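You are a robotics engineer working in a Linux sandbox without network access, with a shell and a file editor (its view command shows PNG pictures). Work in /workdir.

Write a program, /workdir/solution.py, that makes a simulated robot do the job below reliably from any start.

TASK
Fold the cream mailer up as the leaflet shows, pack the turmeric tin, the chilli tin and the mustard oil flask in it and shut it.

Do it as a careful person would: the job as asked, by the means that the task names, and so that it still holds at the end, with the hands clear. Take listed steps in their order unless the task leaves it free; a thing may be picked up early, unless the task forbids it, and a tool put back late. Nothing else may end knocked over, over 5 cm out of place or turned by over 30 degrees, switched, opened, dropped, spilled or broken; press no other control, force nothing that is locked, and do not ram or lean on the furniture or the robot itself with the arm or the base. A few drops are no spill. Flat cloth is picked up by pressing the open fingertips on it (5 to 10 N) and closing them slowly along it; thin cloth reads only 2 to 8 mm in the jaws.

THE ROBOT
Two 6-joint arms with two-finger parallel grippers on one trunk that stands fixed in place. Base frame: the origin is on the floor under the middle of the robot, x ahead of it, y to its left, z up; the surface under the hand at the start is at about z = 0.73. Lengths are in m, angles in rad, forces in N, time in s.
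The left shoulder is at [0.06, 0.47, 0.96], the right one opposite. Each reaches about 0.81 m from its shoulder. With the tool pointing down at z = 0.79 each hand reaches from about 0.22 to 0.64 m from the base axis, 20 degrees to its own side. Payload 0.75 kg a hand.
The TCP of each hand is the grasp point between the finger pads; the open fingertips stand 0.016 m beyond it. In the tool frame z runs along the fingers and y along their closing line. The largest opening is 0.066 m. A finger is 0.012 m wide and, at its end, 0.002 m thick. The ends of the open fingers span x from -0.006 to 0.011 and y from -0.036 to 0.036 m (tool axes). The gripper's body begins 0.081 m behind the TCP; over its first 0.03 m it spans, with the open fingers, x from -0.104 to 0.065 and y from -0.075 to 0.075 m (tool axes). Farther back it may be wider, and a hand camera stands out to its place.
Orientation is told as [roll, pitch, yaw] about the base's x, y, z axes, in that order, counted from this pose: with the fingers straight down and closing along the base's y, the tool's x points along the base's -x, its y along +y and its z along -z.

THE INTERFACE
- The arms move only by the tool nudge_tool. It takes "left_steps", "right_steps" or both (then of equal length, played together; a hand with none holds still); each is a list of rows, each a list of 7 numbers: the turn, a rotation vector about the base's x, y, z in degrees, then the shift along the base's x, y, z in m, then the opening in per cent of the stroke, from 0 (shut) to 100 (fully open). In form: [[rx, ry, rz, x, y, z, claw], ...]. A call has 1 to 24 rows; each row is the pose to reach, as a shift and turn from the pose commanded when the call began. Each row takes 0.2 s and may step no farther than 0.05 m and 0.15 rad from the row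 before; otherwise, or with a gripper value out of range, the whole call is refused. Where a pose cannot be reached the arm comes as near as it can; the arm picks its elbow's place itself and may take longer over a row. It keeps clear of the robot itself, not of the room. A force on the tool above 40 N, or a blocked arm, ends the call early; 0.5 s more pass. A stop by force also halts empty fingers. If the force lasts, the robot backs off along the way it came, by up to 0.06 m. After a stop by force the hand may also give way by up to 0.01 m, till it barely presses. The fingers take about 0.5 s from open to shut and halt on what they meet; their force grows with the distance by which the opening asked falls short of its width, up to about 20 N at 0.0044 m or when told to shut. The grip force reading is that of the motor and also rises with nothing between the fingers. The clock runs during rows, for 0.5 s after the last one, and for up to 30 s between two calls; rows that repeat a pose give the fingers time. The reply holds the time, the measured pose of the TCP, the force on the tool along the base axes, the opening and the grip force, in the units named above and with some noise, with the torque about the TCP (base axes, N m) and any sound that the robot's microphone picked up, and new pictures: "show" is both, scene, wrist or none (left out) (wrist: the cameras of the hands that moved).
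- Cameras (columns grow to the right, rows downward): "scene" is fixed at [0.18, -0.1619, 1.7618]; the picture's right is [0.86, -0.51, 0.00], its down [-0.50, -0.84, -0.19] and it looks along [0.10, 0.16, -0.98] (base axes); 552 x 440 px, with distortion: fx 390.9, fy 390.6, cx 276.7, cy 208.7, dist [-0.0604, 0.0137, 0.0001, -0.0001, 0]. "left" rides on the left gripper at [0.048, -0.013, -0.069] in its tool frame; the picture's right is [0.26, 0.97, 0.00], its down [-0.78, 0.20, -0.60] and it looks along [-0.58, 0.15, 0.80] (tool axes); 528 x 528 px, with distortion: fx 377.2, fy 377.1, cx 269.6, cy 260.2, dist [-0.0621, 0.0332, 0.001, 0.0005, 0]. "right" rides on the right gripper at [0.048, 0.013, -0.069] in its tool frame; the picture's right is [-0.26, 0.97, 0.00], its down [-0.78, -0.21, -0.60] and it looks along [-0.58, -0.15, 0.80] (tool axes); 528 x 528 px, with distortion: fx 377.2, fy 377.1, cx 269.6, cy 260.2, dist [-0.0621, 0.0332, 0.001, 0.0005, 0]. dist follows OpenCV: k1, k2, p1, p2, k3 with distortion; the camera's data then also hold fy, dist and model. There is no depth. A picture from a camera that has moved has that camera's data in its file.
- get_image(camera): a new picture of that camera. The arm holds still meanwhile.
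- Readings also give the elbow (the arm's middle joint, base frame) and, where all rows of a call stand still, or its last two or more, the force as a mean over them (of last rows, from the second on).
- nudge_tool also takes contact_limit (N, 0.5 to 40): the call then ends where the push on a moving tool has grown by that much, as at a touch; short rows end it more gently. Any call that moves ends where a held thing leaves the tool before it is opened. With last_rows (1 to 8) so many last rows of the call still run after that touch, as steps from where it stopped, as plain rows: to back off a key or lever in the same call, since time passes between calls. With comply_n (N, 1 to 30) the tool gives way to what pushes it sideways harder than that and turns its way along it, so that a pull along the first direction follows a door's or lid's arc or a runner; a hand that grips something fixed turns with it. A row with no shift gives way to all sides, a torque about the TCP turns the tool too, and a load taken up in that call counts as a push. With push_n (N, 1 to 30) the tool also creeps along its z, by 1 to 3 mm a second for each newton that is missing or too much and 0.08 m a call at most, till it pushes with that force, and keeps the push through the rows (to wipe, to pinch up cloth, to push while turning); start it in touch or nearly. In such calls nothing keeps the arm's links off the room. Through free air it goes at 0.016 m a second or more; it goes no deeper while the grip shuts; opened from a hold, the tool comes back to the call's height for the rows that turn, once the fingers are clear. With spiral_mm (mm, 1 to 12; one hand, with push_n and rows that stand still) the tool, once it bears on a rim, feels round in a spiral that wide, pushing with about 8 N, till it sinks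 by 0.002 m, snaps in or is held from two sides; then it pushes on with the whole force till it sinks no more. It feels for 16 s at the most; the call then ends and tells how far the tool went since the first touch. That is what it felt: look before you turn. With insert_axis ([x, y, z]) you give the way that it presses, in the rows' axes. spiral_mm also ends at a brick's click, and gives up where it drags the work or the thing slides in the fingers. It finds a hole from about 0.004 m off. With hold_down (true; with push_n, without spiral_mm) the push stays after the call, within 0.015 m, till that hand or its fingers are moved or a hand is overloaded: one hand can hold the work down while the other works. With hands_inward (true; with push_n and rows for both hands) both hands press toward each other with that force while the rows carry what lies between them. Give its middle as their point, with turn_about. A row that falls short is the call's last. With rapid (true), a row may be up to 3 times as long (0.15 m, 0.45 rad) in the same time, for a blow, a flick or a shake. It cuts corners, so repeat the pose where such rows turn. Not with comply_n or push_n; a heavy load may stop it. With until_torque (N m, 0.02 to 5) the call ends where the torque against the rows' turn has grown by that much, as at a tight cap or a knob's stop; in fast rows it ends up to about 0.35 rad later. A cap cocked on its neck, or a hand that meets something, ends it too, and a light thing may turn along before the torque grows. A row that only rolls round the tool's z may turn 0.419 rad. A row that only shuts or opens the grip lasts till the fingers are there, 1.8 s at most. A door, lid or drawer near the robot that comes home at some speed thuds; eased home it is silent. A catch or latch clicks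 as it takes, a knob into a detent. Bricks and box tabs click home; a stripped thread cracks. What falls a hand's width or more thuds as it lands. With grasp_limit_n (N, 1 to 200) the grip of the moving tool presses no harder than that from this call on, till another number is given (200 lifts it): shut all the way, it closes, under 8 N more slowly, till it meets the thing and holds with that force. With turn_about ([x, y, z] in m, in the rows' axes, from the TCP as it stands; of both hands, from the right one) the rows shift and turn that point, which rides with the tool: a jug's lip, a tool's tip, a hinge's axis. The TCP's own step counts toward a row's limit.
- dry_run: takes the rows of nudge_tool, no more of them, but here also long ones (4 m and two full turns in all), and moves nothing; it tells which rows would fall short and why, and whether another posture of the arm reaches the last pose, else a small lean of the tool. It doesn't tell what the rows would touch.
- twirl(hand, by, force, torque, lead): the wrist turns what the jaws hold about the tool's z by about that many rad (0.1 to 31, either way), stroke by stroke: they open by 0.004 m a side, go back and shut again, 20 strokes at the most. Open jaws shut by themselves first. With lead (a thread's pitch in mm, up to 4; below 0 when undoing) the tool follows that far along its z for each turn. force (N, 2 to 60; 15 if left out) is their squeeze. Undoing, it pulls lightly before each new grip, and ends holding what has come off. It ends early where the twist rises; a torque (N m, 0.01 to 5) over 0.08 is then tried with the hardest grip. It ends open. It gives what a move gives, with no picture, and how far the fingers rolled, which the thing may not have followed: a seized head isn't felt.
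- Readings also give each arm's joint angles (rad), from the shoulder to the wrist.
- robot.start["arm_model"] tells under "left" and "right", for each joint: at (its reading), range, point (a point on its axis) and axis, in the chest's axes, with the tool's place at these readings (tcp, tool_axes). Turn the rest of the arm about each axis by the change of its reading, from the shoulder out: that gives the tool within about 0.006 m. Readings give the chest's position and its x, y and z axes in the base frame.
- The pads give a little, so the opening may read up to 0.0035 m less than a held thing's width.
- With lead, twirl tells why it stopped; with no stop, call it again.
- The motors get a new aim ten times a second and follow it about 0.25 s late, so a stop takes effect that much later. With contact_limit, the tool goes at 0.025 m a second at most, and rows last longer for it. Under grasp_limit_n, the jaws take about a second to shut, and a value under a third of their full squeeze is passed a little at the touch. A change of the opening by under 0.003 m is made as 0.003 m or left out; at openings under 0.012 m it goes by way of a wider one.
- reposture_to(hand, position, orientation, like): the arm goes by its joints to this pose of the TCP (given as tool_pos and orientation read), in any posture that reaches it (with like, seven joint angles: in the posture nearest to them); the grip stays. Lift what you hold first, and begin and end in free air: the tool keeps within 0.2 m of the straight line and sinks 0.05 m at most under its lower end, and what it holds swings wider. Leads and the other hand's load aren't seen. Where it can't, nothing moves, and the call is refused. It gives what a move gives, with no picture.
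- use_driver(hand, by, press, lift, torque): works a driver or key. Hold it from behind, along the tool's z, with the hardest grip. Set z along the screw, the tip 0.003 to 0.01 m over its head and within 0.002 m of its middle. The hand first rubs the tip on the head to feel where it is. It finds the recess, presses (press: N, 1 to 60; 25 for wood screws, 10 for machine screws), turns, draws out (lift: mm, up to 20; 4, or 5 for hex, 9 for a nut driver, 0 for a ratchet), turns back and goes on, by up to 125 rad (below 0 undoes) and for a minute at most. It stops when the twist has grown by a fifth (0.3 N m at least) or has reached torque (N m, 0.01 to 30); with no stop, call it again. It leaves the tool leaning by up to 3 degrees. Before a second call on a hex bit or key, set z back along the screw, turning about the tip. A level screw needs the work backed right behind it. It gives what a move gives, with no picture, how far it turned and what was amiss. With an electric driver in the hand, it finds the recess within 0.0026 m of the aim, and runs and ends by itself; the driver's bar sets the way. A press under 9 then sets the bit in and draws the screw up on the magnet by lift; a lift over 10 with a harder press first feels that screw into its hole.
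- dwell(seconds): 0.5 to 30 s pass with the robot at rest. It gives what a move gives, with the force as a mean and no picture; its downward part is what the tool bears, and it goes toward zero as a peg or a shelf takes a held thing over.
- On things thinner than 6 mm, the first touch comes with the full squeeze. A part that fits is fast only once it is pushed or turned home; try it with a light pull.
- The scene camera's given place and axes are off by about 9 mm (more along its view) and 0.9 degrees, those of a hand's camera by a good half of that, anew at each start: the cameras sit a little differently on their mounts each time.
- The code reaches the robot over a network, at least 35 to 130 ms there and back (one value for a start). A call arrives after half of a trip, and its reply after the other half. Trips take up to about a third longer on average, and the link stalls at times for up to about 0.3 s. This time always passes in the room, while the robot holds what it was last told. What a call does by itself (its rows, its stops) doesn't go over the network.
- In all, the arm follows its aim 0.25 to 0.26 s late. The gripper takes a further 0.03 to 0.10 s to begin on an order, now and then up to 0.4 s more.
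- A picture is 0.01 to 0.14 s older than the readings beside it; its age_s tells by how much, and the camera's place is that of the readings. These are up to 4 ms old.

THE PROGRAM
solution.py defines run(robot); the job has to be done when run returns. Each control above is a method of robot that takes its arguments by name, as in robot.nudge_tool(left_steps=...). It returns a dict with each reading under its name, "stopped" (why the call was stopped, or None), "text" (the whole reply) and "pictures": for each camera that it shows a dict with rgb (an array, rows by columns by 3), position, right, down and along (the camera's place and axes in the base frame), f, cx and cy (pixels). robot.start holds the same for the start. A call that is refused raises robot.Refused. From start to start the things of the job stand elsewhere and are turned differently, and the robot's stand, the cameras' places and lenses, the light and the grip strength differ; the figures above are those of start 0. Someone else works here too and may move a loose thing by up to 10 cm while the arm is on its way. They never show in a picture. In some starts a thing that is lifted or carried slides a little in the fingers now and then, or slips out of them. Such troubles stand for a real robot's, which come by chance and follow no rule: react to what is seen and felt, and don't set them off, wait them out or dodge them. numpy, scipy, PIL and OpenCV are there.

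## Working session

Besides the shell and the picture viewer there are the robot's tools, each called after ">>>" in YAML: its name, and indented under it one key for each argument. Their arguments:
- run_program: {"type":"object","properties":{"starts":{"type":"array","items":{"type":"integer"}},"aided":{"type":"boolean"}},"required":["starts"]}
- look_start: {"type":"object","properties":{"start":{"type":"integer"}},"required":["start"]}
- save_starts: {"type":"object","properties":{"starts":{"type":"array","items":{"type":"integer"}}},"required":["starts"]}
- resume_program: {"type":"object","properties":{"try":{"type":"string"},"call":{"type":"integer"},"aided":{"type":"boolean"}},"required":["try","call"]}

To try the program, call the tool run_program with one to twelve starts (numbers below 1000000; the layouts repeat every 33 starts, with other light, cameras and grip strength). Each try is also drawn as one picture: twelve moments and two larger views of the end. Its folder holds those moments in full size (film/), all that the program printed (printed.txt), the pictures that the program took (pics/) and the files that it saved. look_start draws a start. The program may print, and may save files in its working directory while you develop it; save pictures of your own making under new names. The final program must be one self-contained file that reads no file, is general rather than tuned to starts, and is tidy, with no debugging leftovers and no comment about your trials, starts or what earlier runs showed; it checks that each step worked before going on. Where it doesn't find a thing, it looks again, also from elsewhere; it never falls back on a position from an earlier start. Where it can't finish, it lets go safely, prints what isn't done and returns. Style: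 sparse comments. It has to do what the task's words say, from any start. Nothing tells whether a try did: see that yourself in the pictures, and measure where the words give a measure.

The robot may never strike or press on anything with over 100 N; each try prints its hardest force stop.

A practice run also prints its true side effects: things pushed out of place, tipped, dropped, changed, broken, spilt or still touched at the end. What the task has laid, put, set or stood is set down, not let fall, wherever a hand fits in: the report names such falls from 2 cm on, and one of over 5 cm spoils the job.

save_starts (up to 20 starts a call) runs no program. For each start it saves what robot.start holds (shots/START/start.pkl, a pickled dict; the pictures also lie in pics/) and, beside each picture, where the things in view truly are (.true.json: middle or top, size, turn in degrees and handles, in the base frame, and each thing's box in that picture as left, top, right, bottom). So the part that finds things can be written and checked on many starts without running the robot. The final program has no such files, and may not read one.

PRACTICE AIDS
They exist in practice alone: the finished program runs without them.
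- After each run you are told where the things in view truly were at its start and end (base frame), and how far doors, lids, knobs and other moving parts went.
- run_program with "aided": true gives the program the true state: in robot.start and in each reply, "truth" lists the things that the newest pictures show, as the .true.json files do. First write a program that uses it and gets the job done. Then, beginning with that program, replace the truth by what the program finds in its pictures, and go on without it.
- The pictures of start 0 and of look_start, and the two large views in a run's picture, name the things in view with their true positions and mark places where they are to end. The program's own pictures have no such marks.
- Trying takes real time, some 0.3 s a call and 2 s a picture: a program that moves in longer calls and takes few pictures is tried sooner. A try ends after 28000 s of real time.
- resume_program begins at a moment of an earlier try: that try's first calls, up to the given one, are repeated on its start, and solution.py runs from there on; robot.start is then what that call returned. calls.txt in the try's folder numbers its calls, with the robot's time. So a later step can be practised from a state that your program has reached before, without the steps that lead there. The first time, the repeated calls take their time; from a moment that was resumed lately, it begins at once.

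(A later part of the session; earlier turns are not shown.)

```bash
cd /workdir; cat dev/b_cal.py dev/c_box.py dev/d_see.py
```

```text
# ---------------------------------------------------------------- calibration

def parked(hand):
    return Pose(vec(300, 360 * SIDE[hand], 970), DOWN)


def looking_at(arm, target, R, distance):
    c, Rc = arm.mount
    return Pose(target - R @ (c + unit(Rc[:, 2] + [.08, -.06 * SIDE[arm.hand], .06]) * distance), R)


def fit_arms(bot, shots, place):
    """Fit both arms' calibrations, and the frame that they share, to camera poses seen from the blank."""
    floor = np.diag([.2 ** 2] * 3 + [.04 ** 2] * 3)
    weights = [np.linalg.cholesky(np.linalg.inv(np.linalg.inv(H) + floor)).T for _, _, _, H in shots]
    origin = vec(place[0], place[1], 0)

    def moved(pose, x):
        return rz(x[2]) @ (pose[0] - origin) + origin + [x[0], x[1], 0], rz(x[2]) @ pose[1]

    def errors(x):
        cal = {'left': x[:17], 'right': x[17:34]}
        e = [x / np.r_[ARM_SPREAD, ARM_SPREAD, 20, 20, 1.5]]
        for (hand, q, pose, _), w in zip(shots, weights):
            (c, R), (c0, R0) = bot.arms[hand].camera(q, cal[hand]), moved(pose, x[34:])
            e.append(w @ np.r_[c - c0, cv2.Rodrigues(R @ R0.T)[0][:, 0] / D])
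        return np.concatenate(e)

    fit = least_squares(errors, np.r_[bot.arms['left'].cal, bot.arms['right'].cal, 0, 0, 0], method='lm',
                        diff_step=None, x_scale=1., max_nfev=400)
    x = fit.x
    bot.arms['left'].cal, bot.arms['right'].cal = x[:17], x[17:34]
    shots[:] = [(hand, q, moved(pose, x[34:]), H) for hand, q, pose, H in shots]
    bot.scene_pose = moved(bot.scene_pose, x[34:])
    return place + x[34:], np.linalg.norm(fit.fun[37:].reshape(-1, 6), axis=1)


def calibrate(bot):
    for h in HANDS:
        bot.anchor(h, parked(h))
    scene = bot.look('scene')
    score, place = match_blank(scene, vec(350, -50), 210, np.arange(-30, 31, 2))
    seen = fit_camera(scene, place) if score > .3 else None
    if seen is None:
        raise Trouble('the flat mailer was not found')
    bot.scene_pose = seen[0]
    shots, views = [], []
    for h in HANDS:
        arm, s = bot.arms[h], SIDE[h]
        for x, y, azimuth, tilt, spin, distance in (
                (20, 90, -90, 30, 0, 260), (20, 70, -90, 5, -90, 250), (20, 110, -50, 5, -45, 210),
                (10, 110, 0, -20, 0, 240), (90, 100, 0, 5, 0, 220), (30, 70, -50, 25, 85, 270), (0, 100, -60, 15, 45, 210)):
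            target = vec(place[0] + x, place[1] + y * s, BOARD_Z)
            options = [looking_at(arm, target + [-.5 * k, s * k, 0], lean(azimuth * s, tilt + k / 5, spin * s), distance)
                       for k in (0, 15, 30, 45, 60, 75)]
            options = [o for o in options if arm.solve(o[0] + [8, -8 * s, 0], o[1]) is not None]
            if not options:
                continue
            bot.move(speed=140, settle=2, **{h: options[0]})
            view = bot.look(h)
            seen = locate_camera(view, place, 45)
            if seen is not None:
                shots.append((h, view.q, *seen))
                views.append(view)
        bot.move(speed=140, **{h: parked(h)})
    place, misfit = fit_arms(bot, shots, place)
    print('calibration', place, misfit.round(1))
    for view, (h, q, _, _) in zip(views, shots):
        view.pose = bot.arms[h].camera(q)
    scene.pose = bot.scene_pose
    return place, [View(bot.robot.start['pictures']['scene'], scene.pose), *views, scene]


# ---------------------------------------------------------------- the mailer

Panel = namedtuple('Panel', 'parent pivot axis outline')


def panels():
    """The blank's panels as they lie flat, with x toward the lid. The base can rock up about its back crease."""
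    def both(half):
        return half + [(x, -y) for x, y in half[::-1]]

    found = {
        'base': Panel('board', (51, 0), (0, 1, 0), both([(-51, 91), (51, 91)])),
        'front': Panel('base', (-51, 0), (0, 1, 0), both([(-103.1, 88), (-51, 88)])),
        'back': Panel('base', (51, 0), (0, -1, 0), both([(51, 88), (103, 88)])),
        'lid': Panel('back', (103, 0), (0, -1, 0), both([(103, 82.5), (203, 82.5)])),
        'tuck': Panel('lid', (203, 0), (0, -1, 0),
                      both([(203, 78.7), (231.9, 78.8), (239.5, 75.6), (246.5, 69.8), (249.4, 60.3)]))}
    ear = [(53.1, 88), (53.6, 132), (57.1, 135.5), (85.7, 135.5), (100.2, 110.4), (101.6, 88)]
    wing = [(105.2, 82.5), (107.6, 93.9), (116.3, 105.2), (129, 115.9), (147.4, 126.8), (183.3, 126.8), (198.9, 82.5)]
    for hand, s in SIDE.items():
        for name, parent, pivot, outline in (
                ('front ear', 'front', 88, [(-x, y) for x, y in ear]),
                ('back ear', 'back', 88, ear),
                ('wing', 'lid', 82.5, wing),
                ('outer', 'base', 91, [(-52, 91), (-52, 143), (52, 143), (52, 91)]),
                ('top', f'{hand} outer', 143, [(-50, 143), (-50, 148), (50, 148), (50, 143)]),
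                ('inner', f'{hand} top', 148, [(-49, 148), (-46, 198.4), (46, 198.4), (49, 148)])):
            found[f'{hand} {name}'] = Panel(parent, (0, pivot * s), (s, 0, 0), [(x, y * s) for x, y in outline])
    return found


PANELS = panels()


class Box:
    """Where the mailer lies (x, y, yaw) and how far each of its creases is folded."""

    def __init__(self, place):
        self.place = vec(*place)
        self.folds = dict.fromkeys(PANELS, 0.)
        self.locked = set()

    def frames(self):
        found = {'board': (vec(*self.place[:2], BOARD_Z), rz(self.place[2]))}
        for name, fold in self.folds.items():
            parent, pivot, axis, _ = PANELS[name]
            (p, R), o, T = found[parent], vec(*pivot, 1), rx(fold * axis[0]) if axis[0] else ry(fold * axis[1])
            found[name] = p + R @ (o - T @ o), R @ T
        return {name: found[name] for name in PANELS}

    def side_folds(self, hand):
        return self.folds[f'{hand} outer'], self.folds[f'{hand} top'] + self.folds[f'{hand} inner']

    def side_edge(self, hand):
        """How far out from its crease, and how high, the free edge of a side wall is."""
        angles = np.cumsum([self.folds[f'{hand} {part}'] for part in ('outer', 'top', 'inner')])
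        return cos(angles) @ [52, 5, 50.4], sin(angles) @ [52, 5, 50.4]

    def point(self, x, y, z):
        return rz(self.place[2]) @ vec(x, y, z) + [*self.place[:2], BOARD_Z]

    def local(self, hand, p):
        return (p - self.point(0, 0, 0)) @ rz(self.place[2]) * [1, SIDE[hand], 1]

    def pose(self, hand, tip, slant, gap=0., finger=0, push=(0, 0, 0)):
        """A hand's pose in the mailer's frame, told as for the left hand; the right hand's is its mirror image.

        slant is how far the fingers point off the vertical toward x and toward y, and their spin.
        """
        s, R = SIDE[hand], rz(self.place[2])
        mirror = vec(1, s, 1)
        axes = lean(np.arctan2(slant[1] * s, slant[0]) / D, np.hypot(slant[0], slant[1]), slant[2] * s)
        return at(self.point(*(mirror * tip)), R @ axes, gap, finger * s, R @ (mirror * push))


# ---------------------------------------------------------------- seeing the mailer

HINGES = list(PANELS)[1:]
WAYS = 12


def panel_edges():
    """Points along the panels' edges, with their panel, direction and outward way, and each panel's bounding lines."""
    def on_hinge(name, point):
        _, pivot, axis, _ = PANELS[name]
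        return abs((point - pivot) @ np.abs(axis[1::-1])) < 2.2

    rows, bounds = [], np.zeros((len(PANELS), 10, 3))
    for k, (name, panel) in enumerate(PANELS.items()):
        corners = vec(*panel.outline)
        for i, (a, b) in enumerate(zip(corners, np.roll(corners, -1, 0))):
            length, t = np.linalg.norm(b - a), unit(b - a)
            out = vec(t[1], -t[0]) * np.sign(vec(t[1], -t[0]) @ (a - corners.mean(0)))
            bounds[k, i] = *out, -out @ a
            if not any(p.parent == name and on_hinge(n, a) and on_hinge(n, b) for n, p in PANELS.items()):
                crease = k > 0 and on_hinge(name, a) and on_hinge(name, b)
                count = max(1, round(length / 5))
                rows += [(k, crease, *(a + t * length * (j + .5) / count), 1, *t, 0, *out, 0) for j in range(count)]
    rows = np.array(rows)
    return rows[:, 0].astype(int), rows[:, 1] > 0, rows[:, 2:].reshape(-1, 3, 3), bounds


EDGE_PANEL, EDGE_IS_CREASE, EDGE_AXES, BOUNDS = panel_edges()
CORNERS = np.array([[(*panel.outline[min(i, len(panel.outline) - 1)], 1) for i in range(10)] for panel in PANELS.values()])


class Shape:
    """The mailer's panels and edges in the base frame."""

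    def __init__(self, box):
        self.p, self.R = map(np.array, zip(*box.frames().values()))
        self.points, self.along, self.out = np.einsum('nij,nkj->kni', self.R[EDGE_PANEL], EDGE_AXES)
        self.points += self.p[EDGE_PANEL]
        self.corners = self.p[:, None] + CORNERS @ self.R.transpose(0, 2, 1)
        folds = np.abs(vec(*box.folds.values()))
        shown = vec(*[not (name in box.locked and 'ear' in name) for name in PANELS])
        self.weight = np.where(EDGE_IS_CREASE, .6 * np.clip(folds / 40 - .25, 0, 1)[EDGE_PANEL], 1) * shown[EDGE_PANEL]

    def hidden(self, eye, points):
        local = (np.r_[[eye], points] - self.p[:, None]) @ self.R
        ray, local = local[:, :1] - local[:, 1:], local[:, 1:]
        share = (1 - local[..., 2]) / (ray[..., 2] + 1e-9)
        hit = local + ray * share[..., None]
        hit[..., 2] = 1
        within = (BOUNDS @ hit.transpose(0, 2, 1)).max(1) < .5
        return (within & (share < 1) & (share * np.linalg.norm(eye - points, axis=1) > 2.5)).any(0)

    def visible(self, eye):
        """An edge whose cut is turned away from the eye shows the rim of its near face."""
        normal, to_eye = self.R[EDGE_PANEL, :, 2], eye - self.points
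        away = ((self.out * to_eye).sum(1) < 0) | EDGE_IS_CREASE
        return self.points + normal * (CARD / 2 * away * np.sign((normal * to_eye).sum(1)))[:, None]


class Sight:
    """What a view shows: where there is card (+1) and board (-1), and how strong an edge runs in each direction."""

    def __init__(self, view, board):
        self.view, self.pose, self.covered = view, view.pose, view.covered()
        red, blue = view.soft[..., 0], view.soft[..., 2]
        card = (red > .97 * blue) & (blue > .52 * red) & (red > 45)
        self.card = (card.astype(np.float32) - is_blue(view.soft)) * ~self.covered * view.mask(board)
        self.worth = 1 if view.hand else 3
        logs = np.log(view.rgb[..., ::2].astype(np.float32) + 15)
        v, u = np.mgrid[-7:8, -7:8]
        self.edges = []
        for angle in np.arange(WAYS) * 180 / WAYS:
            along, across = u * cos(angle) + v * sin(angle), v * cos(angle) - u * sin(angle)
            kernel = across * np.exp(-along ** 2 / 18 - across ** 2 / 1.3)
            slope = (cv2.filter2D(logs, -1, kernel / (kernel * across).sum()) ** 2).mean(-1)
            self.edges.append(cv2.GaussianBlur(slope / (slope + .05 ** 2), (0, 0), 1.))
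        self.edges = np.concatenate(self.edges)

    def strength(self, uv, way):
        return self.view.sample(uv + np.stack([0 * way, way * self.view.size[1]], -1)[:, None], self.edges)

    def trace(self, shape):
        """The edge points that the view should show: their numbers, pixels, steps in pixels and directions."""
        view = self.view
        points = shape.visible(view.pose[0])
        uv = view.project(points)
        k = np.flatnonzero(view.inside(uv) & (shape.weight > 0))
        k = k[~self.covered[uv[k, 1].astype(int), uv[k, 0].astype(int)]]
        k = k[~shape.hidden(view.pose[0], shape.points[k])]
        step = (view.project(points[k] + shape.along[k]) - uv[k]) * 5
        return k, uv[k], step, np.round(np.arctan2(step[:, 1], step[:, 0]) / np.pi * WAYS).astype(int) % WAYS

    def silhouette(self, shape):
        mask = np.zeros(self.card.shape, np.uint8)
        for outline in np.round(np.clip(self.view.project(shape.corners), -2e3, 2e3) * 16).astype(np.int32):
            cv2.fillConvexPoly(mask, outline, 1, shift=4)
        return mask

    def score(self, shape, slack):
        k, uv, step, way = self.trace(shape)
        total = cv2.sumElems(cv2.copyTo(self.card, self.silhouette(shape)))[0] / 5
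        if len(k):
            length, t = np.linalg.norm(step, axis=1), unit(step)
            found = self.strength(uv[:, None] + t[:, None, ::-1] * [1, -1] * vec(-slack, 0, slack)[:, None], way).max(1)
            (u, v), (tu, tv) = uv.T.astype(np.float32), t.T.astype(np.float32)
            i, j = np.nonzero((np.abs(u[:, None] - u) < 9) & (np.abs(v[:, None] - v) < 9))
            du, dv = u[i] - u[j], v[i] - v[j]
            same = ((np.abs(du * tu[j] + dv * tv[j]) < length[j] / 2 + .01) & (np.abs(dv * tu[j] - du * tv[j]) < 2 + slack)
                    & (np.abs(tu[i] * tu[j] + tv[i] * tv[j]) > .95))
            doubles = np.bincount(j, same, len(k))
            total += ((found - .4) * length * shape.weight[k] / np.maximum(doubles, 1)).sum()
        return total * self.worth


def shift_box(sight, box, reach):
    """Move the mailer to where its outline best covers the card in the scene view."""
    view, start, best = sight.view, box.place, (-np.inf, None)
    card = cv2.copyMakeBorder(sight.card, *[reach] * 4, cv2.BORDER_CONSTANT, value=0)
    middle = view.project(box.point(0, 0, 25))
    for yaw in np.arange(-reach, reach + 1, 3) * .7:
        box.place = start + [0, 0, yaw]
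        mask = sight.silhouette(Shape(box))
        x, y, w, h = cv2.boundingRect(mask)
        scores = cv2.matchTemplate(card[y:y + h + 2 * reach, x:x + w + 2 * reach],
                                   mask[y:y + h, x:x + w].astype(np.float32), cv2.TM_CCORR)
        _, score, _, spot = cv2.minMaxLoc(scores)
        if score > best[0]:
            best = score, vec(*view.on_plane(middle + spot - reach, BOARD_Z + 25)[0, :2], box.place[2])
    box.place = best[1]


def support(sights, box, slack=1.5):
    shape = Shape(box)
    return sum(sight.score(shape, slack) for sight in sights)


def chain_moves(names):
    """Changes of hinges that follow each other, singly and such that the last panel stays about where it is."""
    return [{name: 1} for name in names] + [{a: 1, b: -k} for a, b in zip(names, names[1:]) for k in (1, 2)]


def place_moves(box):
    """Changes of place, also such that the upright walls lean to keep their tops where they are."""
    moves = [{'x': 1}, {'y': 1}, {'yaw': .5}]
    if box.folds['front'] > 50:
        moves += [{'x': 1, 'front': -1.1}]
        if box.folds['back'] > 50:
            moves += [{'x': 1, 'back': .45}, {'x': 1, 'front': -1.1, 'back': .45}, {'x': 1, 'front': -1.1, 'back': 1.1, 'lid': -1.1}]
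    return [move for move in moves if box.locked.isdisjoint(move)]


def climb(sights, box, moves, steps):
    """Make moves for as long as the views bear the model out better."""
    best, state = support(sights, box), (box.place, box.folds)
    for step in steps:
        for _ in range(8):
            before = best
            for move, size in itertools.product(moves, (step, -step)):
                box.place = state[0] + size * vec(*[move.get(key, 0) for key in ('x', 'y', 'yaw')])
                box.folds = {name: fold + size * move.get(name, 0) for name, fold in state[1].items()}
                if (new := support(sights, box)) > best + 2 * step:
                    best, state = new, (box.place, box.folds)
            if best == before:
                break
    box.place, box.folds = state
    return best


def choose(sights, box, options):
    """Take that one of the optional angles which, after a little change, the views bear out best."""
    def score(option):
        box.folds = {**box.folds, **option}
        return support(sights, box, 2.5)

    found = []
    for option in sorted(options, key=score)[-3:]:
        box.folds = {**box.folds, **option}
        found.append((climb(sights, box, chain_moves([name for name in option if name != 'base']), (4, 2)), box.folds))
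    box.folds = max(found, key=lambda f: f[0])[1]


def refine(sights, box, names, reaches):
    """Fit place and hinges to the nearest edges, while each camera may lie a little off its reading."""
    start = np.r_[box.place, [box.folds[n] for n in names], np.zeros(3 * len(sights))]
    spread = np.r_[10, 10, 4, np.full(len(names), 2.), np.full(3 * len(sights), 1.)]

    def apply(x):
        box.place = x[:3].copy()
        box.folds.update(zip(names, x[3:]))
        for sight, offset in zip(sights, x[3 + len(names):].reshape(-1, 3)):
            sight.view.pose = sight.pose[0] + offset, sight.pose[1]
        return Shape(box)

    x = start.copy()
    for reach in reaches:
        shape, marks = apply(x), []
        for sight in sights:
            k, uv, step, way = sight.trace(shape)
            if not len(k):
                continue
            n, d = unit(step)[:, ::-1] * [1, -1], np.arange(-reach - 1, reach + 1.1, .5)
            profile = sight.strength(uv[:, None] + n[:, None] * d[:, None], way)
            crest = (profile >= np.roll(profile, 1, 1)) & (profile >= np.roll(profile, -1, 1)) & (np.abs(d) <= reach)
            offset, strength = peak(d, profile, profile * crest * np.exp(-.5 * (d / reach) ** 2))
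            weight = np.clip(strength - .25, 0, 1) * shape.weight[k] * np.minimum(np.linalg.norm(step, axis=1), 8) / 8
            marks.append((sight.view, k, n, offset, weight / (1 + (2 * offset / reach) ** 2)))
        if not marks:
            return

        def pixels(shape):
            return np.concatenate([(view.project(shape.points[k]) * n).sum(1) for view, k, n, _, _ in marks])

        now = pixels(shape)
        J = np.array([pixels(apply(x + dx)) - now for dx in np.eye(len(x)) * .01]).T / .01
        offset, weight = (np.concatenate([m[i] for m in marks]) for i in (3, 4))
        x += np.linalg.solve(J.T @ (J * weight[:, None]) + np.diag(spread ** -2.),
                             J.T @ (weight * offset) - (x - start) / spread ** 2)
    apply(x)


def angles_to_try(name):
    if name.endswith('outer'):
        hand = name.split()[0]
        return [{name: a, f'{hand} top': b / 2, f'{hand} inner': b / 2} for a in range(0, 91, 10) for b in range(0, 181, 20)]
    if name == 'back':
        return ([{'base': 0, 'back': a, 'lid': b} for a in range(0, 111, 5) for b in (0, 15)]
                + [{'base': a, 'back': a, 'lid': 0} for a in range(10, 50, 5)])
    return [{name: a} for a in range(-20, 96 if name == 'lid' else 136, 5)]


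def fit_box(views, board, box, hoped):
    """Bring the model into line with the views, the scene's last, after an attempt to fold hinges to the hoped angles.

    Returns the share of the model's outline that is filled with card.
    """
    sights = [Sight(view, board) for view in views]
    found, start = [], (box.place, box.folds)
    for change in ({}, hoped) if hoped else ({},):
        box.place, box.folds = start[0], {**start[1], **change}
        shift_box(sights[-1], box, 51)
        found.append((climb(sights, box, place_moves(box), (8, 4, 2)), box.place, box.folds))
    _, box.place, box.folds = max(found, key=lambda f: f[0])
    free = [name for name in HINGES if name not in box.locked]
    for _ in range(2):
        for name in hoped:
            if not name.endswith(('top', 'inner')):
                choose(sights, box, angles_to_try(name))
        for chain in (['front'], ['back', 'lid']):
            if box.folds[chain[0]] > 10:
                climb(sights, box, chain_moves([name for name in chain if name in free]), (3, 1.5))
        climb(sights, box, place_moves(box), (6, 2, 1))
        refine(sights, box, free, (3, 2, 2))
    inside = [sight.card[sight.silhouette(Shape(box)) > 0] for sight in sights]
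    return min((card > 0).sum() / ((card != 0).sum() + 20) for card in inside if len(card))
```

```bash
cd /workdir; cat dev/e_items.py dev/f_steps.py dev/z_dev.py dev/mk.sh dev/sm.sh dev/tr.sh dev/e10.py dev/full.py
```

```text
# ---------------------------------------------------------------- seeing the tins and the flask

Item = namedtuple('Item', 'name hand width height slot roll')
TURMERIC = Item('turmeric tin', 'left', 41, 26, 50, 12)
CHILLI = Item('chilli tin', 'left', 41, 26, -50, -12)
FLASK = Item('mustard oil flask', 'right', 34, 21, 0, 0)
ITEMS = TURMERIC, CHILLI, FLASK
Spot = namedtuple('Spot', 'centre yaw')


def label_edge(item, yaw):
    """Pairs of points round the item's white label: one on its coloured rim, and one on the label."""
    if item is FLASK:
        rows = np.array([(x, 11 * s, 0, s) for s in (1, -1) for x in np.linspace(-17, 17, 9)]
                        + [(20.2 * s, y, s, 0) for s in (1, -1) for y in np.linspace(-8, 8, 5)])
        points, out = rows[:, :2], rows[:, 2:]
    else:
        out = np.array([(cos(a), sin(a)) for a in range(0, 360, 12)])
        points = 17.7 * out
    return np.stack([points + 1.7 * out, points - 2.2 * out]) @ rz(yaw)[:2, :2].T


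def rough_places(view, item, tint, bounds):
    """The few places (x, y, yaw) that look most like the item's label."""
    xs, ys = (np.arange(*b, 2.) for b in bounds)
    top, yaws, scores = view.from_above(xs, ys, BOARD_Z + item.height, tint), range(0, 180, 15 if item is FLASK else 180), []
    for yaw in yaws:
        rim, label = (np.histogram2d(*points.T, [np.arange(-27, 28, 2)] * 2)[0] for points in label_edge(item, yaw))
        scores.append(cv2.filter2D(np.minimum(top, .3), -1, rim) - cv2.filter2D(np.abs(top), -1, label))
    best = np.max(scores, axis=0)
    for _ in range(8):
        j, i = cv2.minMaxLoc(best)[3]
        yield xs[i], ys[j], yaws[np.argmax([score[i, j] for score in scores])]
        cv2.circle(best, (j, i), 6, -100, -1)


def find_items(view, bounds):
    """Where the items lie that a view shows within the bounds (x, y). Only ratios count, so that shadows do no harm."""
    r, g, b = view.soft.transpose(2, 0, 1)
    red, yellow, green, pale = (r - g) / (r + 15), (g - b) / (r + 15), (g - np.maximum(r, b)) / (g + 15), np.log(b + 15)

    def read(image, points, z):
        return view.sample(view.project(np.insert(points, 2, BOARD_Z + z, axis=-1)), image)

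    found = {}
    for item in ITEMS:
        tint, z, best = red - np.abs(yellow) if item is CHILLI else 1.5 * yellow - red.clip(0), item.height, 0
        for place in rough_places(view, item, tint, bounds):
            turns = range(-12, 13, 2) if item is FLASK else [0]
            tries = np.array(list(itertools.product(turns, range(-4, 5), range(-4, 5))))[:, [1, 2, 0]] + place
            rim, label = np.repeat(np.stack([label_edge(item, place[2] + a) for a in turns], 1), 81, 1) + tries[:, None, :2]
            contrast = np.minimum((read(tint, rim, z) - read(tint, label, z).clip(0)) / .06,
                                  (read(pale, label, z) - read(pale, rim, z)) / .15)
            scores = (contrast.clip(0) / (1 + np.abs(contrast))).mean(1)
            weights = np.exp(40 * (scores - scores.max()))
            *centre, yaw = weights @ tries / weights.sum()
            inside = centre + label_edge(item, yaw)[1] * vec(.2, .45, .7)[:, None, None]
            sure = (contrast[scores.argmax()] / .7).clip(0, 1).mean() > .84 and np.percentile(read(red, inside, z), 85) < .19
            if item is FLASK:
                way = vec(cos(yaw), sin(yaw))
                cap = (read(green, centre + np.arange(29, 38)[:, None] * [[way], [-way]], 15).mean(1) * [1, -1]).sum()
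                centre, yaw, sure = centre + 7 * way * np.sign(cap), yaw + 180 * (cap < 0), sure and abs(cap) > .04
            if sure and scores.max() > best:
                found[item], best = Spot(vec(*centre), yaw), scores.max()
    return found


# ---------------------------------------------------------------- folding

UP = vec(0, 0, 1)
WORK = vec(340, -20, 0)
REST = (0, 170, 198), (7, -60, 90)
Rim = namedtuple('Rim', 'hinge way radius slant finger lift')


class Folder:
    def __init__(self, bot, box):
        self.bot, self.box, self.pose = bot, box, box.pose

    def go(self, speed=150, settle=0, **paths):
        """Swing each hand to the first pose of its path, and go on straight through the others."""
        paths = {h: p if isinstance(p, list) else [p] for h, p in paths.items()}
        self.bot.move(speed, settle, **{h: self.bot.swing(h, p[0]) + p[1:] for h, p in paths.items()})

    def rest(self):
        poses = {h: self.pose(h, *REST, STROKE) for h in HANDS}
        self.go(settle=1, **poses)
        for h in HANDS:
            if not self.bot.arms[h].anchored:
                self.bot.anchor(h, poses[h])

    def holder(self, hand, x, y, slant, press):
        """Poses of the shut fingertips over, and on, the place where they hold the blank down."""
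        def held(above=0, brace=(0, 0, 0)):
            return self.pose(hand, (x, y, 2 + above), slant, push=(0, 0, 0) if above else vec(*brace) - press * UP)
        return held

    def on_rim(self, hand, rim, fold, lip=0, out=0, push=0, down=0, lift=0):
        """An open finger's inner face against a flap's free edge, its tip lip below that edge."""
        along, across = rim.way * cos(fold) + UP * sin(fold), UP * cos(fold) - rim.way * sin(fold)
        return self.pose(hand, rim.hinge + along * rim.radius + rim.way * out - UP * lip, rim.slant, STROKE, rim.finger,
                         lift * across - push * along - down * UP)

    def bite(self, hand, rim, held, push, lip, top, rest=0):
        """Raise a flap from the angle at which it rests, by friction on its edge."""
        bot, other = self.bot, OTHER[hand]
        least = 60 * lip / rim.radius
        start, down = ((rest, lip), 0) if rest > least + 2 else ((0, 0), 3)

        def edge(*args, **more):
            return self.on_rim(hand, rim, *args, **more)

        def braced(force):
            return held(0, .7 * force * rim.way * [1, -1, 1])

        bot.move(80, **{hand: [edge(start[0], -6, 7), edge(*start, 6, down=down)], other: held()})
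        ramp = np.linspace(0, push, 2 + int(push / 3))
        bot.move(30, 1, **{hand: [edge(*start, push=f, down=down) for f in ramp], other: [braced(f) for f in ramp]})
        folds = np.linspace(max(least, start[0]), top, 2 + int(top / 14))
        easing = push * np.clip((62 - folds) / 25, 0, 1)
        bot.move(60 + rim.radius / 2, **{hand: [edge(a, lip - 1, push=f, lift=rim.lift) for a, f in zip(folds, easing)],
                                         other: [braced(f) for f in easing]})

    def let_go(self, hand, rim, held, fold):
        """Draw the finger off the raised edge, and round it down to the board."""
        path = [self.on_rim(hand, rim, a, 0, 13, lift=rim.lift) for a in np.linspace(fold - 3, 8, 3)]
        self.bot.move(130, **{hand: path, OTHER[hand]: held()})

    def shift_blank(self, target):
        """Slide the flat blank under two fingertips."""
        held = {h: self.holder(h, 15, 112, (0, -30, 90), 8) for h in HANDS}
        self.go(**{h: [held[h](60), held[h](12)] for h in HANDS})
        self.bot.move(60, 1, **{h: held[h]() for h in HANDS})
        x, y = 7 * unit((target - self.box.place)[:2])
        self.box.place = target.copy()
        self.bot.move(30, 2, **{h: held[h](0, (x, y * SIDE[h], 0)) for h in HANDS})
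        self.bot.move(100, **{h: [held[h](10), held[h](80)] for h in HANDS})

    def fold_front(self, hand):
        bot, other = self.bot, OTHER[hand]
        rim = Rim(vec(-51, 20, 0), vec(-1, 0, 0), 52.1, (2, 0, 90), 1, 3)
        held = self.holder(other, 25, 30, (0, -36, 90), 20)

        def face(fold, gap, push=0):
            across = vec(sin(fold), 0, cos(fold))
            return self.pose(hand, vec(-51 - 42 * cos(fold), 42, 1 + 42 * sin(fold)) - across, rim.slant, gap, 1, push * across)

        rest = min(self.box.folds['front'], 75)
        self.go(**{hand: self.on_rim(hand, rim, rest, -45, 7), other: [held(60), held(12)]})
        if rest < 8:
            self.bite(hand, rim, held, 9, 0, 33)
            self.let_go(hand, rim, held, 33)
        self.bite(hand, rim, held, 6.5 if rest < 30 else 2, 8, 75, rest)
        arc = (92, 50), (110, 40), (125, 30), (138, 30), (148, 30)
        bot.move(70, **{hand: [face(a, gap, 4) for a, gap in arc], other: [held(0, (-3.5 * sin(a), 0, -3)) for a, _ in arc]})
        bot.wait(10)
        bot.move(100, **{hand: [face(a, 30) for a in (125, 100, 75)] + [self.pose(hand, (-66, 42, 85), rim.slant, 30, 1)],
                         other: [held()] * 3 + [held(40)]})

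    def about(self, pose, hinge, axis, angle):
        o, R = self.box.point(*hinge), turn(rz(self.box.place[2]) @ axis * angle)
        return pose._replace(p=o + R @ (pose.p - o), R=R @ pose.R)

    def on_flap(self, hand):
        return self.holder(hand, -12, 154, (0, -31, 90), 18)

    def crease_back(self, hand):
        """Crease the back wall by tilting the base up by the front wall. Laid flat again, the base keeps the lid raised."""
        bot, other, front = self.bot, OTHER[hand], self.box.folds['front']
        on_wall, on_flap = self.holder(other, 86, 78, (-11, -30, 55), 12), self.on_flap(other)

        def grip(gap, back=0):
            tip = vec(-51 - 30 * cos(front), 48 + back, 31 + back)
            return self.about(self.pose(hand, tip, (0, -36, 90), gap), (tip[0], 0, 31), vec(0, 1, 0), front - 90)

        def tilted(angle):
            return self.about(grip(0), (51, 0, 1), vec(0, 1, 0), angle)

        self.go(**{hand: [grip(30, 60), grip(30, 25), grip(30)]})
        bot.move(40, 1, **{hand: grip(0)})
        if self.box.place[0] > WORK[0] + 4:
            self.box.place = vec(WORK[0] + 4, self.box.place[1], 0)
            bot.move(60, 1, **{hand: grip(0)})
        self.go(**{other: [on_wall(70), on_wall(10), on_wall()]})
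        bot.move(130, **{hand: [tilted(a) for a in np.linspace(0, 60, 5)[1:]]})
        bot.wait(3)
        bot.move(150, **{hand: [tilted(a) for a in (45, 30, 15, 0, 0, 0)],
                         other: [on_wall(), on_wall(20), on_wall(60), on_flap(65), on_flap(8), on_flap()]})
        bot.move(150, **{hand: [grip(30), grip(30), grip(30, 60)]})

    def fold_back(self, hand):
        """Take the raised lid by its wing, get behind it and fold the back wall well over."""
        bot, other = self.bot, OTHER[hand]
        on_flap = self.on_flap(other)

        def behind(fold, r, y, back, push=0):
            across = vec(-sin(fold), 0, cos(fold))
            return self.pose(hand, vec(51 + r * cos(fold), y, 1 + r * sin(fold)) - 2 * across, (-back, -22, 90), push=push * across)

        if self.box.folds['back'] < 15:
            self.crease_back(hand)
        else:
            self.go(**{other: [on_flap(80), on_flap(30), on_flap()]})
        side = (-19, -34, 105)
        self.go(**{hand: [self.pose(hand, (60, 165, 95), (-10, -30, 100)), self.pose(hand, (186, 150, 70), side),
                          self.pose(hand, (185, 91, 20), side)]})
        bot.move(100, **{hand: [self.pose(hand, tip, (-20, lean, spin)) for *tip, lean, spin in (
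            (178, 97, 35, -32, 105), (160, 100, 68, -28, 105), (134, 100, 93, -26, 105), (103, 98, 110, -24, 100),
            (67, 95, 119, -22, 95))]})
        arc = [(94, 128, 90, 20), (101, 128, 50, 20), (108, 122, 0, 18), (118, 100, -35, 18), (128, 62, -45, 18), (136, 45, -45, 14)]
        bot.move(130, **{hand: [behind(*a) for a in arc]})
        bot.move(50, **{hand: behind(147, 42, -45, 10, 4)})
        bot.wait(10)
        bot.move(150, **{hand: [behind(*a) for a in arc[:2:-1]] + [behind(85, 130, 20, 22), behind(83, 215, 40, 15)]})
        bot.move(150, **{hand: self.pose(hand, (30, 140, 225), (0, -25, 90)), other: on_flap(60)})

    def on_base(self, hand):
        return self.holder(hand, -28, 41, (0, -14, 90), 11)

    def hold_base(self, hand):
        held = self.on_base(hand)
        return [held(110), held(50), held(10), held()]

    def fold_ear(self, hand, wall):
        """Push an ear round its crease and squeeze it against its wall, from where it springs back to square."""
        if wall == 'back':
            way, pitch, spin, z, clear, wall_x = 1, 0, -90, 32, vec(0, 55, 45), 54
            arc = (61, 121, 64, 48), (32, 114, 64, 48), (21, 91, 64, 51), (26, 74, 64, 57), (32, 66, 58, 59), (46, 66, 9, 59)
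        else:
            way, pitch, spin, z, clear, wall_x = -1, 3, 90, 27, vec(0, 10, 50), 52.5
            arc = (61, 120, 30, 12), (38, 118, 40, 12), (21, 97, 52, 12), (21, 76, 52, 12), (26, 62, 46, 12), (38.5, 58, 14, 12)

        def behind(x, y, gap, tilt, away=0):
            return self.pose(hand, vec(way * x, y, z) + away * clear, (pitch, -tilt, spin), gap, -1)

        start, end = (arc[0][0] + 17, *arc[0][1:]), (22, 108, 40, arc[0][3])
        return ([behind(*start, 1), behind(*start)], [behind(*a) for a in arc],
                [behind(x, y, wall_x - x, tilt) for x, y, _, tilt in arc[:1:-1]] + [behind(*end), behind(*end, 1)])

    def fold_ears(self, hand, walls):
        bot, other = self.bot, OTHER[hand]
        holding = {other: self.hold_base(other)}
        for wall in walls:
            to, on, off = self.fold_ear(hand, wall)
            turning = [self.pose(hand, (10, 170, 130), (0, -25, -90), 64)] if wall == 'back' else []
            self.go(170, **{hand: turning + to}, **holding)
            holding = {}
            bot.move(90, **{hand: on})
            bot.wait(2)
            bot.move(120, **{hand: off})
        self.go(200, **{hand: self.pose(hand, (0, 170, 140), (0, -25, -90 if wall == 'back' else 90), STROKE),
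                        other: self.on_base(other)(110)})

    def raise_side(self, hand):
        bot, other = self.bot, OTHER[hand]
        out, up = self.box.side_edge(hand)
        rest = np.arctan2(up, out) / D
        rim = Rim(vec(-24, 91, 0), vec(0, 1, 0), np.hypot(out, up), (0, -2, -180), -1, 1)
        held = self.on_base(other)
        self.go(200, **{hand: [self.on_rim(hand, rim, rest, lip, 7) for lip in (up - 110, -40)], other: self.hold_base(other)})
        if rest < 5:
            self.bite(hand, rim, held, 5, 6, 28)
            self.let_go(hand, rim, held, 28)
        self.bite(hand, rim, held, 2.5, 11, 74, rest)

        def outer(y, z, gap):
            return self.pose(hand, (-24, y, z), rim.slant, gap, -1)

        def on_crease(fold):
            return outer(92.5 + 52 * cos(fold), 52 * sin(fold) - 1, 4)

        bot.move(90, **{hand: [outer(121, 72, 22), outer(119, 47, 17)]})
        bot.move(40, 1, **{hand: on_crease(65)})
        bot.move(70, **{hand: [on_crease(a) for a in (45, 25, 8)]})
        bot.move(110, **{hand: [on_crease(25), on_crease(42), outer(152, 60, 30), outer(160, 110, 40)]})
        bot.move(150, **{hand: outer(190, 150, STROKE), other: held(110)})

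    def roll_side(self, hand):
        bot, other = self.bot, OTHER[hand]

        def inner(y, z, gap=STROKE, lean=-8, push=0):
            return self.pose(hand, (-22, y, z), (-2, lean, -180), gap, 1, (0, 0, -push))

        bot.heard = ''
        self.go(200, **{hand: [inner(186, 115), inner(184, 55)], other: self.hold_base(other)})
        bot.move(110, **{hand: [inner(145, 60), inner(110, 72), inner(90, 78)]})
        bot.move(80, **{hand: [inner(72, 76), inner(56, 66), inner(47, 54, 60), inner(46, 40, 49, -7, 2)]})
        bot.move(60, **{hand: [inner(52, 25, 41, -4, 3), inner(61, 14, 32, -2, 3)]})
        bot.move(40, 1, **{hand: inner(68, 8, 25, 0, 2)})
        bot.move(30, 2, **{hand: inner(88.5, 8, 0, 0)})
        for push in (18, 24, 27, 30, 30, 30):
            if 'click' not in bot.heard:
                bot.move(30, 4, **{hand: inner(88.5, 7, 0, 0, push)})
        bot.move(60, **{hand: [inner(88.5, 8, 0, 0), inner(76, 9, 25, 0), inner(76, 9, 25, 0)]})
        bot.move(150, **{hand: inner(76, 110, 25, 0), other: self.on_base(other)(110)})


# ================================================================ development only
import pickle, os, sys, time, traceback
np.set_printoptions(precision=2, suppress=True, linewidth=170)
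class Proxy:
    def __init__(s, robot): s._r = robot; s.start = robot.start; s.Refused = robot.Refused; s.n = 0; s.truth = {}; s.log = []
    def __getattr__(s, name):
        f = getattr(s._r, name)
        def call(**kw):
            r = f(**kw); s.n += 1
            for t in r.get('truth') or []: s.truth[t['name'].replace('cream mailer ', '')] = dict(t, n=s.n)
            odd = [l for l in r['text'].split('\n') if not re.match(r'(left_|right_|chest|t:|left joints|right joints|taken)', l)]
            if odd: print('  NOTE', s.n, name, odd)
            return r
        return call
def angles(bot, cams=('scene',), tag=''):
    p = bot.robot; n0 = p.n
    for c in cams: snap(bot, c)
    T = {k: v for k, v in p.truth.items() if v['n'] > n0}
    short = lambda k: ''.join(w[0] for w in k.split()).upper()
    print(tag, f'[{p.n}]', 'box', *([T['cream mailer'][k] for k in ('centre', 'yaw', 'tilt')] if 'cream mailer' in T else []), {short(k): v['now'] for k, v in sorted(T.items()) if 'now' in v and abs(v['now']) > .5})
def snap(bot, cam):
    return bot.look(cam)
_look = Robot.look
def _logged_look(self, camera):
    v = _look(self, camera)
    if isinstance(self.robot, Proxy):
        os.makedirs('views', exist_ok=True)
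        pickle.dump(dict(cam=camera, rgb=v.rgb, K=v.K, dist=v.dist, pose=v.pose, hands={h: (*a.pose(), a.gap) for h, a in self.arms.items()}, q={h: a.q for h, a in self.arms.items()},
                         truth={k: t for k, t in self.robot.truth.items() if t['n'] == self.robot.n}), open(f'views/{self.robot.n:03d}_{camera}.pkl', 'wb'))
    return v
Robot.look = _logged_look
def checkpoint(bot, name, **extra):
    r = bot.robot; bot.robot = None; rep = bot.reply; bot.reply = None
    state = {k: v for k, v in bot.__dict__.items() if k != 'arms'}; state['arms'] = {h: dict(a.__dict__, command=tuple(a.command[:2])) for h, a in bot.arms.items()}
    pickle.dump((state, extra, r.n), open(f'ck_{name}.pkl', 'wb')); bot.robot = r; bot.reply = rep
    print('checkpoint', name, 'at call', r.n)
def restore(robot, path):
    state, extra, n = pickle.load(open(path, 'rb'))
    bot = Robot.__new__(Robot); bot.__dict__.update(state); bot.robot = Proxy(robot); bot.robot.n = n; bot.reply = robot.start
    for h, d in list(bot.arms.items()):
        a = Arm.__new__(Arm); a.__dict__.update(dict(goal=d.get('aim'), push=np.zeros(3), finger=0, load=np.zeros(6), anchored=True)); a.__dict__.update(d); bot.arms[h] = a; a.command = Pose(*a.command[:2], a.claw)
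    return bot, extra
def tip(bot, h, f=0):
    a = bot.arms[h]; p, R = a.pose(); return p + R @ tip_point(a.gap, f)
_take = Robot.take
def _logged_take(self, reply):
    _take(self, reply)
    with open('joints.pkl', 'ab') as f:
        pickle.dump({h: (a.q, None if a.command is None else inverse(h, *a.command[:2]), a.goal, a.force, reply[h + '_ft_torque'], a.gap, reply[h + '_grip_force']) for h, a in self.arms.items()}, f)
Robot.take = _logged_take
def where(bot, box, h, f=0): return box.local(h, tip(bot, h, f * SIDE[h])).round(1)
def true_box(bot, cams=('scene',)):
    angles(bot, cams); t = bot.robot.truth['cream mailer']; return vec(1000 * t['centre'][0], 1000 * t['centre'][1], (t['yaw'] + 180) % 180 - 90)
TRACE = dict(cams=None, box=None)
def _trace(bot, what):
    if TRACE['cams'] is None: return
    box = TRACE['box']; fr = sys._getframe(2)
    if fr.f_code.co_name == 'go': fr = fr.f_back
    print(f"{fr.f_code.co_name[:10]} t{bot.reply['t']:.0f}", *[f"{h[0].upper()} {box.local(h, tip(bot, h, round(a.finger))).round(0).astype(int).tolist()} g{a.gap:.0f} F{a.force.round(0).astype(int).tolist()}".replace(', ', ',') for h, a in bot.arms.items()], end=' ')
    angles(bot, TRACE['cams']) if TRACE['cams'] and fr.f_code.co_name != 'rest' else print(f'[{bot.robot.n}]')
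_move, _wait = Robot.move, Robot.wait
def _m(self, *a, **k):
    try: _move(self, *a, **k)
    finally: _trace(self, 'move')
def _w(self, *a, **k): _wait(self, *a, **k); _trace(self, 'wait')
Robot.move, Robot.wait = _m, _w
SHORT = {'front': 'FW', 'back': 'BW', 'lid': 'L', 'tuck': 'TF', 'base': 'base'}
for _h in HANDS:
    for _a, _b in dict(FE='front ear', BE='back ear', OW='outer', WT='top', IW='inner', LW='wing').items(): SHORT[_h + ' ' + _b] = _h[0].upper() + _a
def compare(job):
    p = job.bot.robot; T = {k: v for k, v in p.truth.items() if v['n'] > p.n - 3}
    tr = {''.join(w[0] for w in k.split()).upper(): v['now'] for k, v in T.items() if 'now' in v}
    t = T.get('cream mailer'); out = [f"SEEN[{p.n}] t{job.bot.reply['t']:.0f}", '%.0f,%.0f,%.1f' % tuple(job.box.place)]
    if t: out.append('(%.0f,%.0f,%.0f,tilt%s)' % (1000 * t['centre'][0], 1000 * t['centre'][1], (t['yaw'] + 180) % 180 - 90, t['tilt']))
    for k, v in job.box.folds.items():
        w = tr.get(SHORT[k])
        if k not in job.box.locked and (abs(v) > 3 or (w and abs(w) > 2)) or (w and abs(w - v) > 3): out.append(f"{SHORT[k]}{v:.0f}" + (f"/{w:.0f}" if w is not None else ''))
    for it in ITEMS:
        sp, t = job.spots.get(it), T.get(it.name)
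        loc = lambda c: '%.0f,%.0f' % tuple(job.box.local('left', vec(*c[:2], 0))[:2])
        out.append(f"{it.name[0]}:" + (loc(sp.centre) if sp else '-') + (f"/{loc(1000 * vec(*t['centre']))}" + (f" TILT{t['tilt']}" if t['tilt'] else '') if t and (not sp or t['tilt'] or np.linalg.norm(sp.centre - 1000 * vec(*t['centre'][:2])) > 6) else ''))
    print(*out)
_survey, _attempt = Job.survey, Job.attempt
def _s(self, hoped):
    TRACE['box'] = self.box
    try: _survey(self, hoped)
    finally: compare(self)
    r = self.bot.robot; bot = self.bot
    state = {k: v for k, v in bot.__dict__.items() if k not in ('arms', 'robot', 'reply')}
    state['arms'] = {h: dict(a.__dict__, command=tuple(a.command[:2])) for h, a in bot.arms.items()}
    extra = dict(place=self.box.place, folds=self.box.folds, locked=self.box.locked, spots={it.name: tuple(sp) for it, sp in self.spots.items()},
                 job={k: v for k, v in self.__dict__.items() if k not in ('bot', 'box', 'pose', 'spots')})
    pickle.dump((state, extra, r.n), open(f'ck_{r.n}.pkl', 'wb'))
def _a(self, step):
    print('STEP', step.name); _attempt(self, step)
Job.survey, Job.attempt = _s, _a
def resume(robot, path, cams=()):
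    bot, ex = restore(robot, '/workdir/runs/' + path); box = Box(ex['place']); box.folds.update(ex['folds']); box.locked = ex['locked']
    job = Job(bot, box, ex['job'].get('board', BLANK[:4])); job.__dict__.update(ex['job']); job.spots = {it: Spot(*ex['spots'][it.name][:2]) for it in ITEMS if it.name in ex['spots']}
    TRACE.update(cams=cams, box=box); return job
_run = run
def full(robot):
    TRACE.update(cams=(), box=Box((348, -20, 0)))
    _run(Proxy(robot))
def steps(job, n=99):
    try:
        while n and (step := job.forming_step() or job.closing_step()):
            job.attempt(step); n -= 1
    except Trouble as t: print('Not done:', t)
cd /workdir; cat dev/[a-h]_*.py dev/z_dev.py dev/$1.py > solution.py; python3 -m py_compile solution.py
for n in "$@"; do for d in /workdir/runs/${n}_*; do echo "## $d"; grep -E "^(SEEN|STEP|Not done|The mailer|Traceback|calibration|[a-z ]+: [a-z])|Error|NOTE" $d/printed.txt | sed 's/^  NOTE/ N/' | cut -c1-${W:-200}; done; done
sed "s/'//g; s/, 0.743//; s/: /:/g; s/, /,/g" /workdir/runs/$1_*/printed.txt | sed -E 's/,?[LR]LW:[01]\.[0-9]//g; s/,L:[01]\.[0-9]//' | cut -c1-260
def run(robot):
    job = resume(robot, '052_start0/ck_248.pkl', ('scene', 'left'))
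    mv = Robot.move
    def fine(self, speed=100., settle=0, holding=False, **paths):
        if len(paths) == 1 and isinstance(paths.get('right'), list) and len(paths['right']) == 6 and speed == 80:
            for p in paths['right']: mv(self, speed, right=p)
        else: mv(self, speed, settle, holding, **paths)
    Robot.move = fine
    job.fold_wing('right')
def run(robot):
    full(robot)
```

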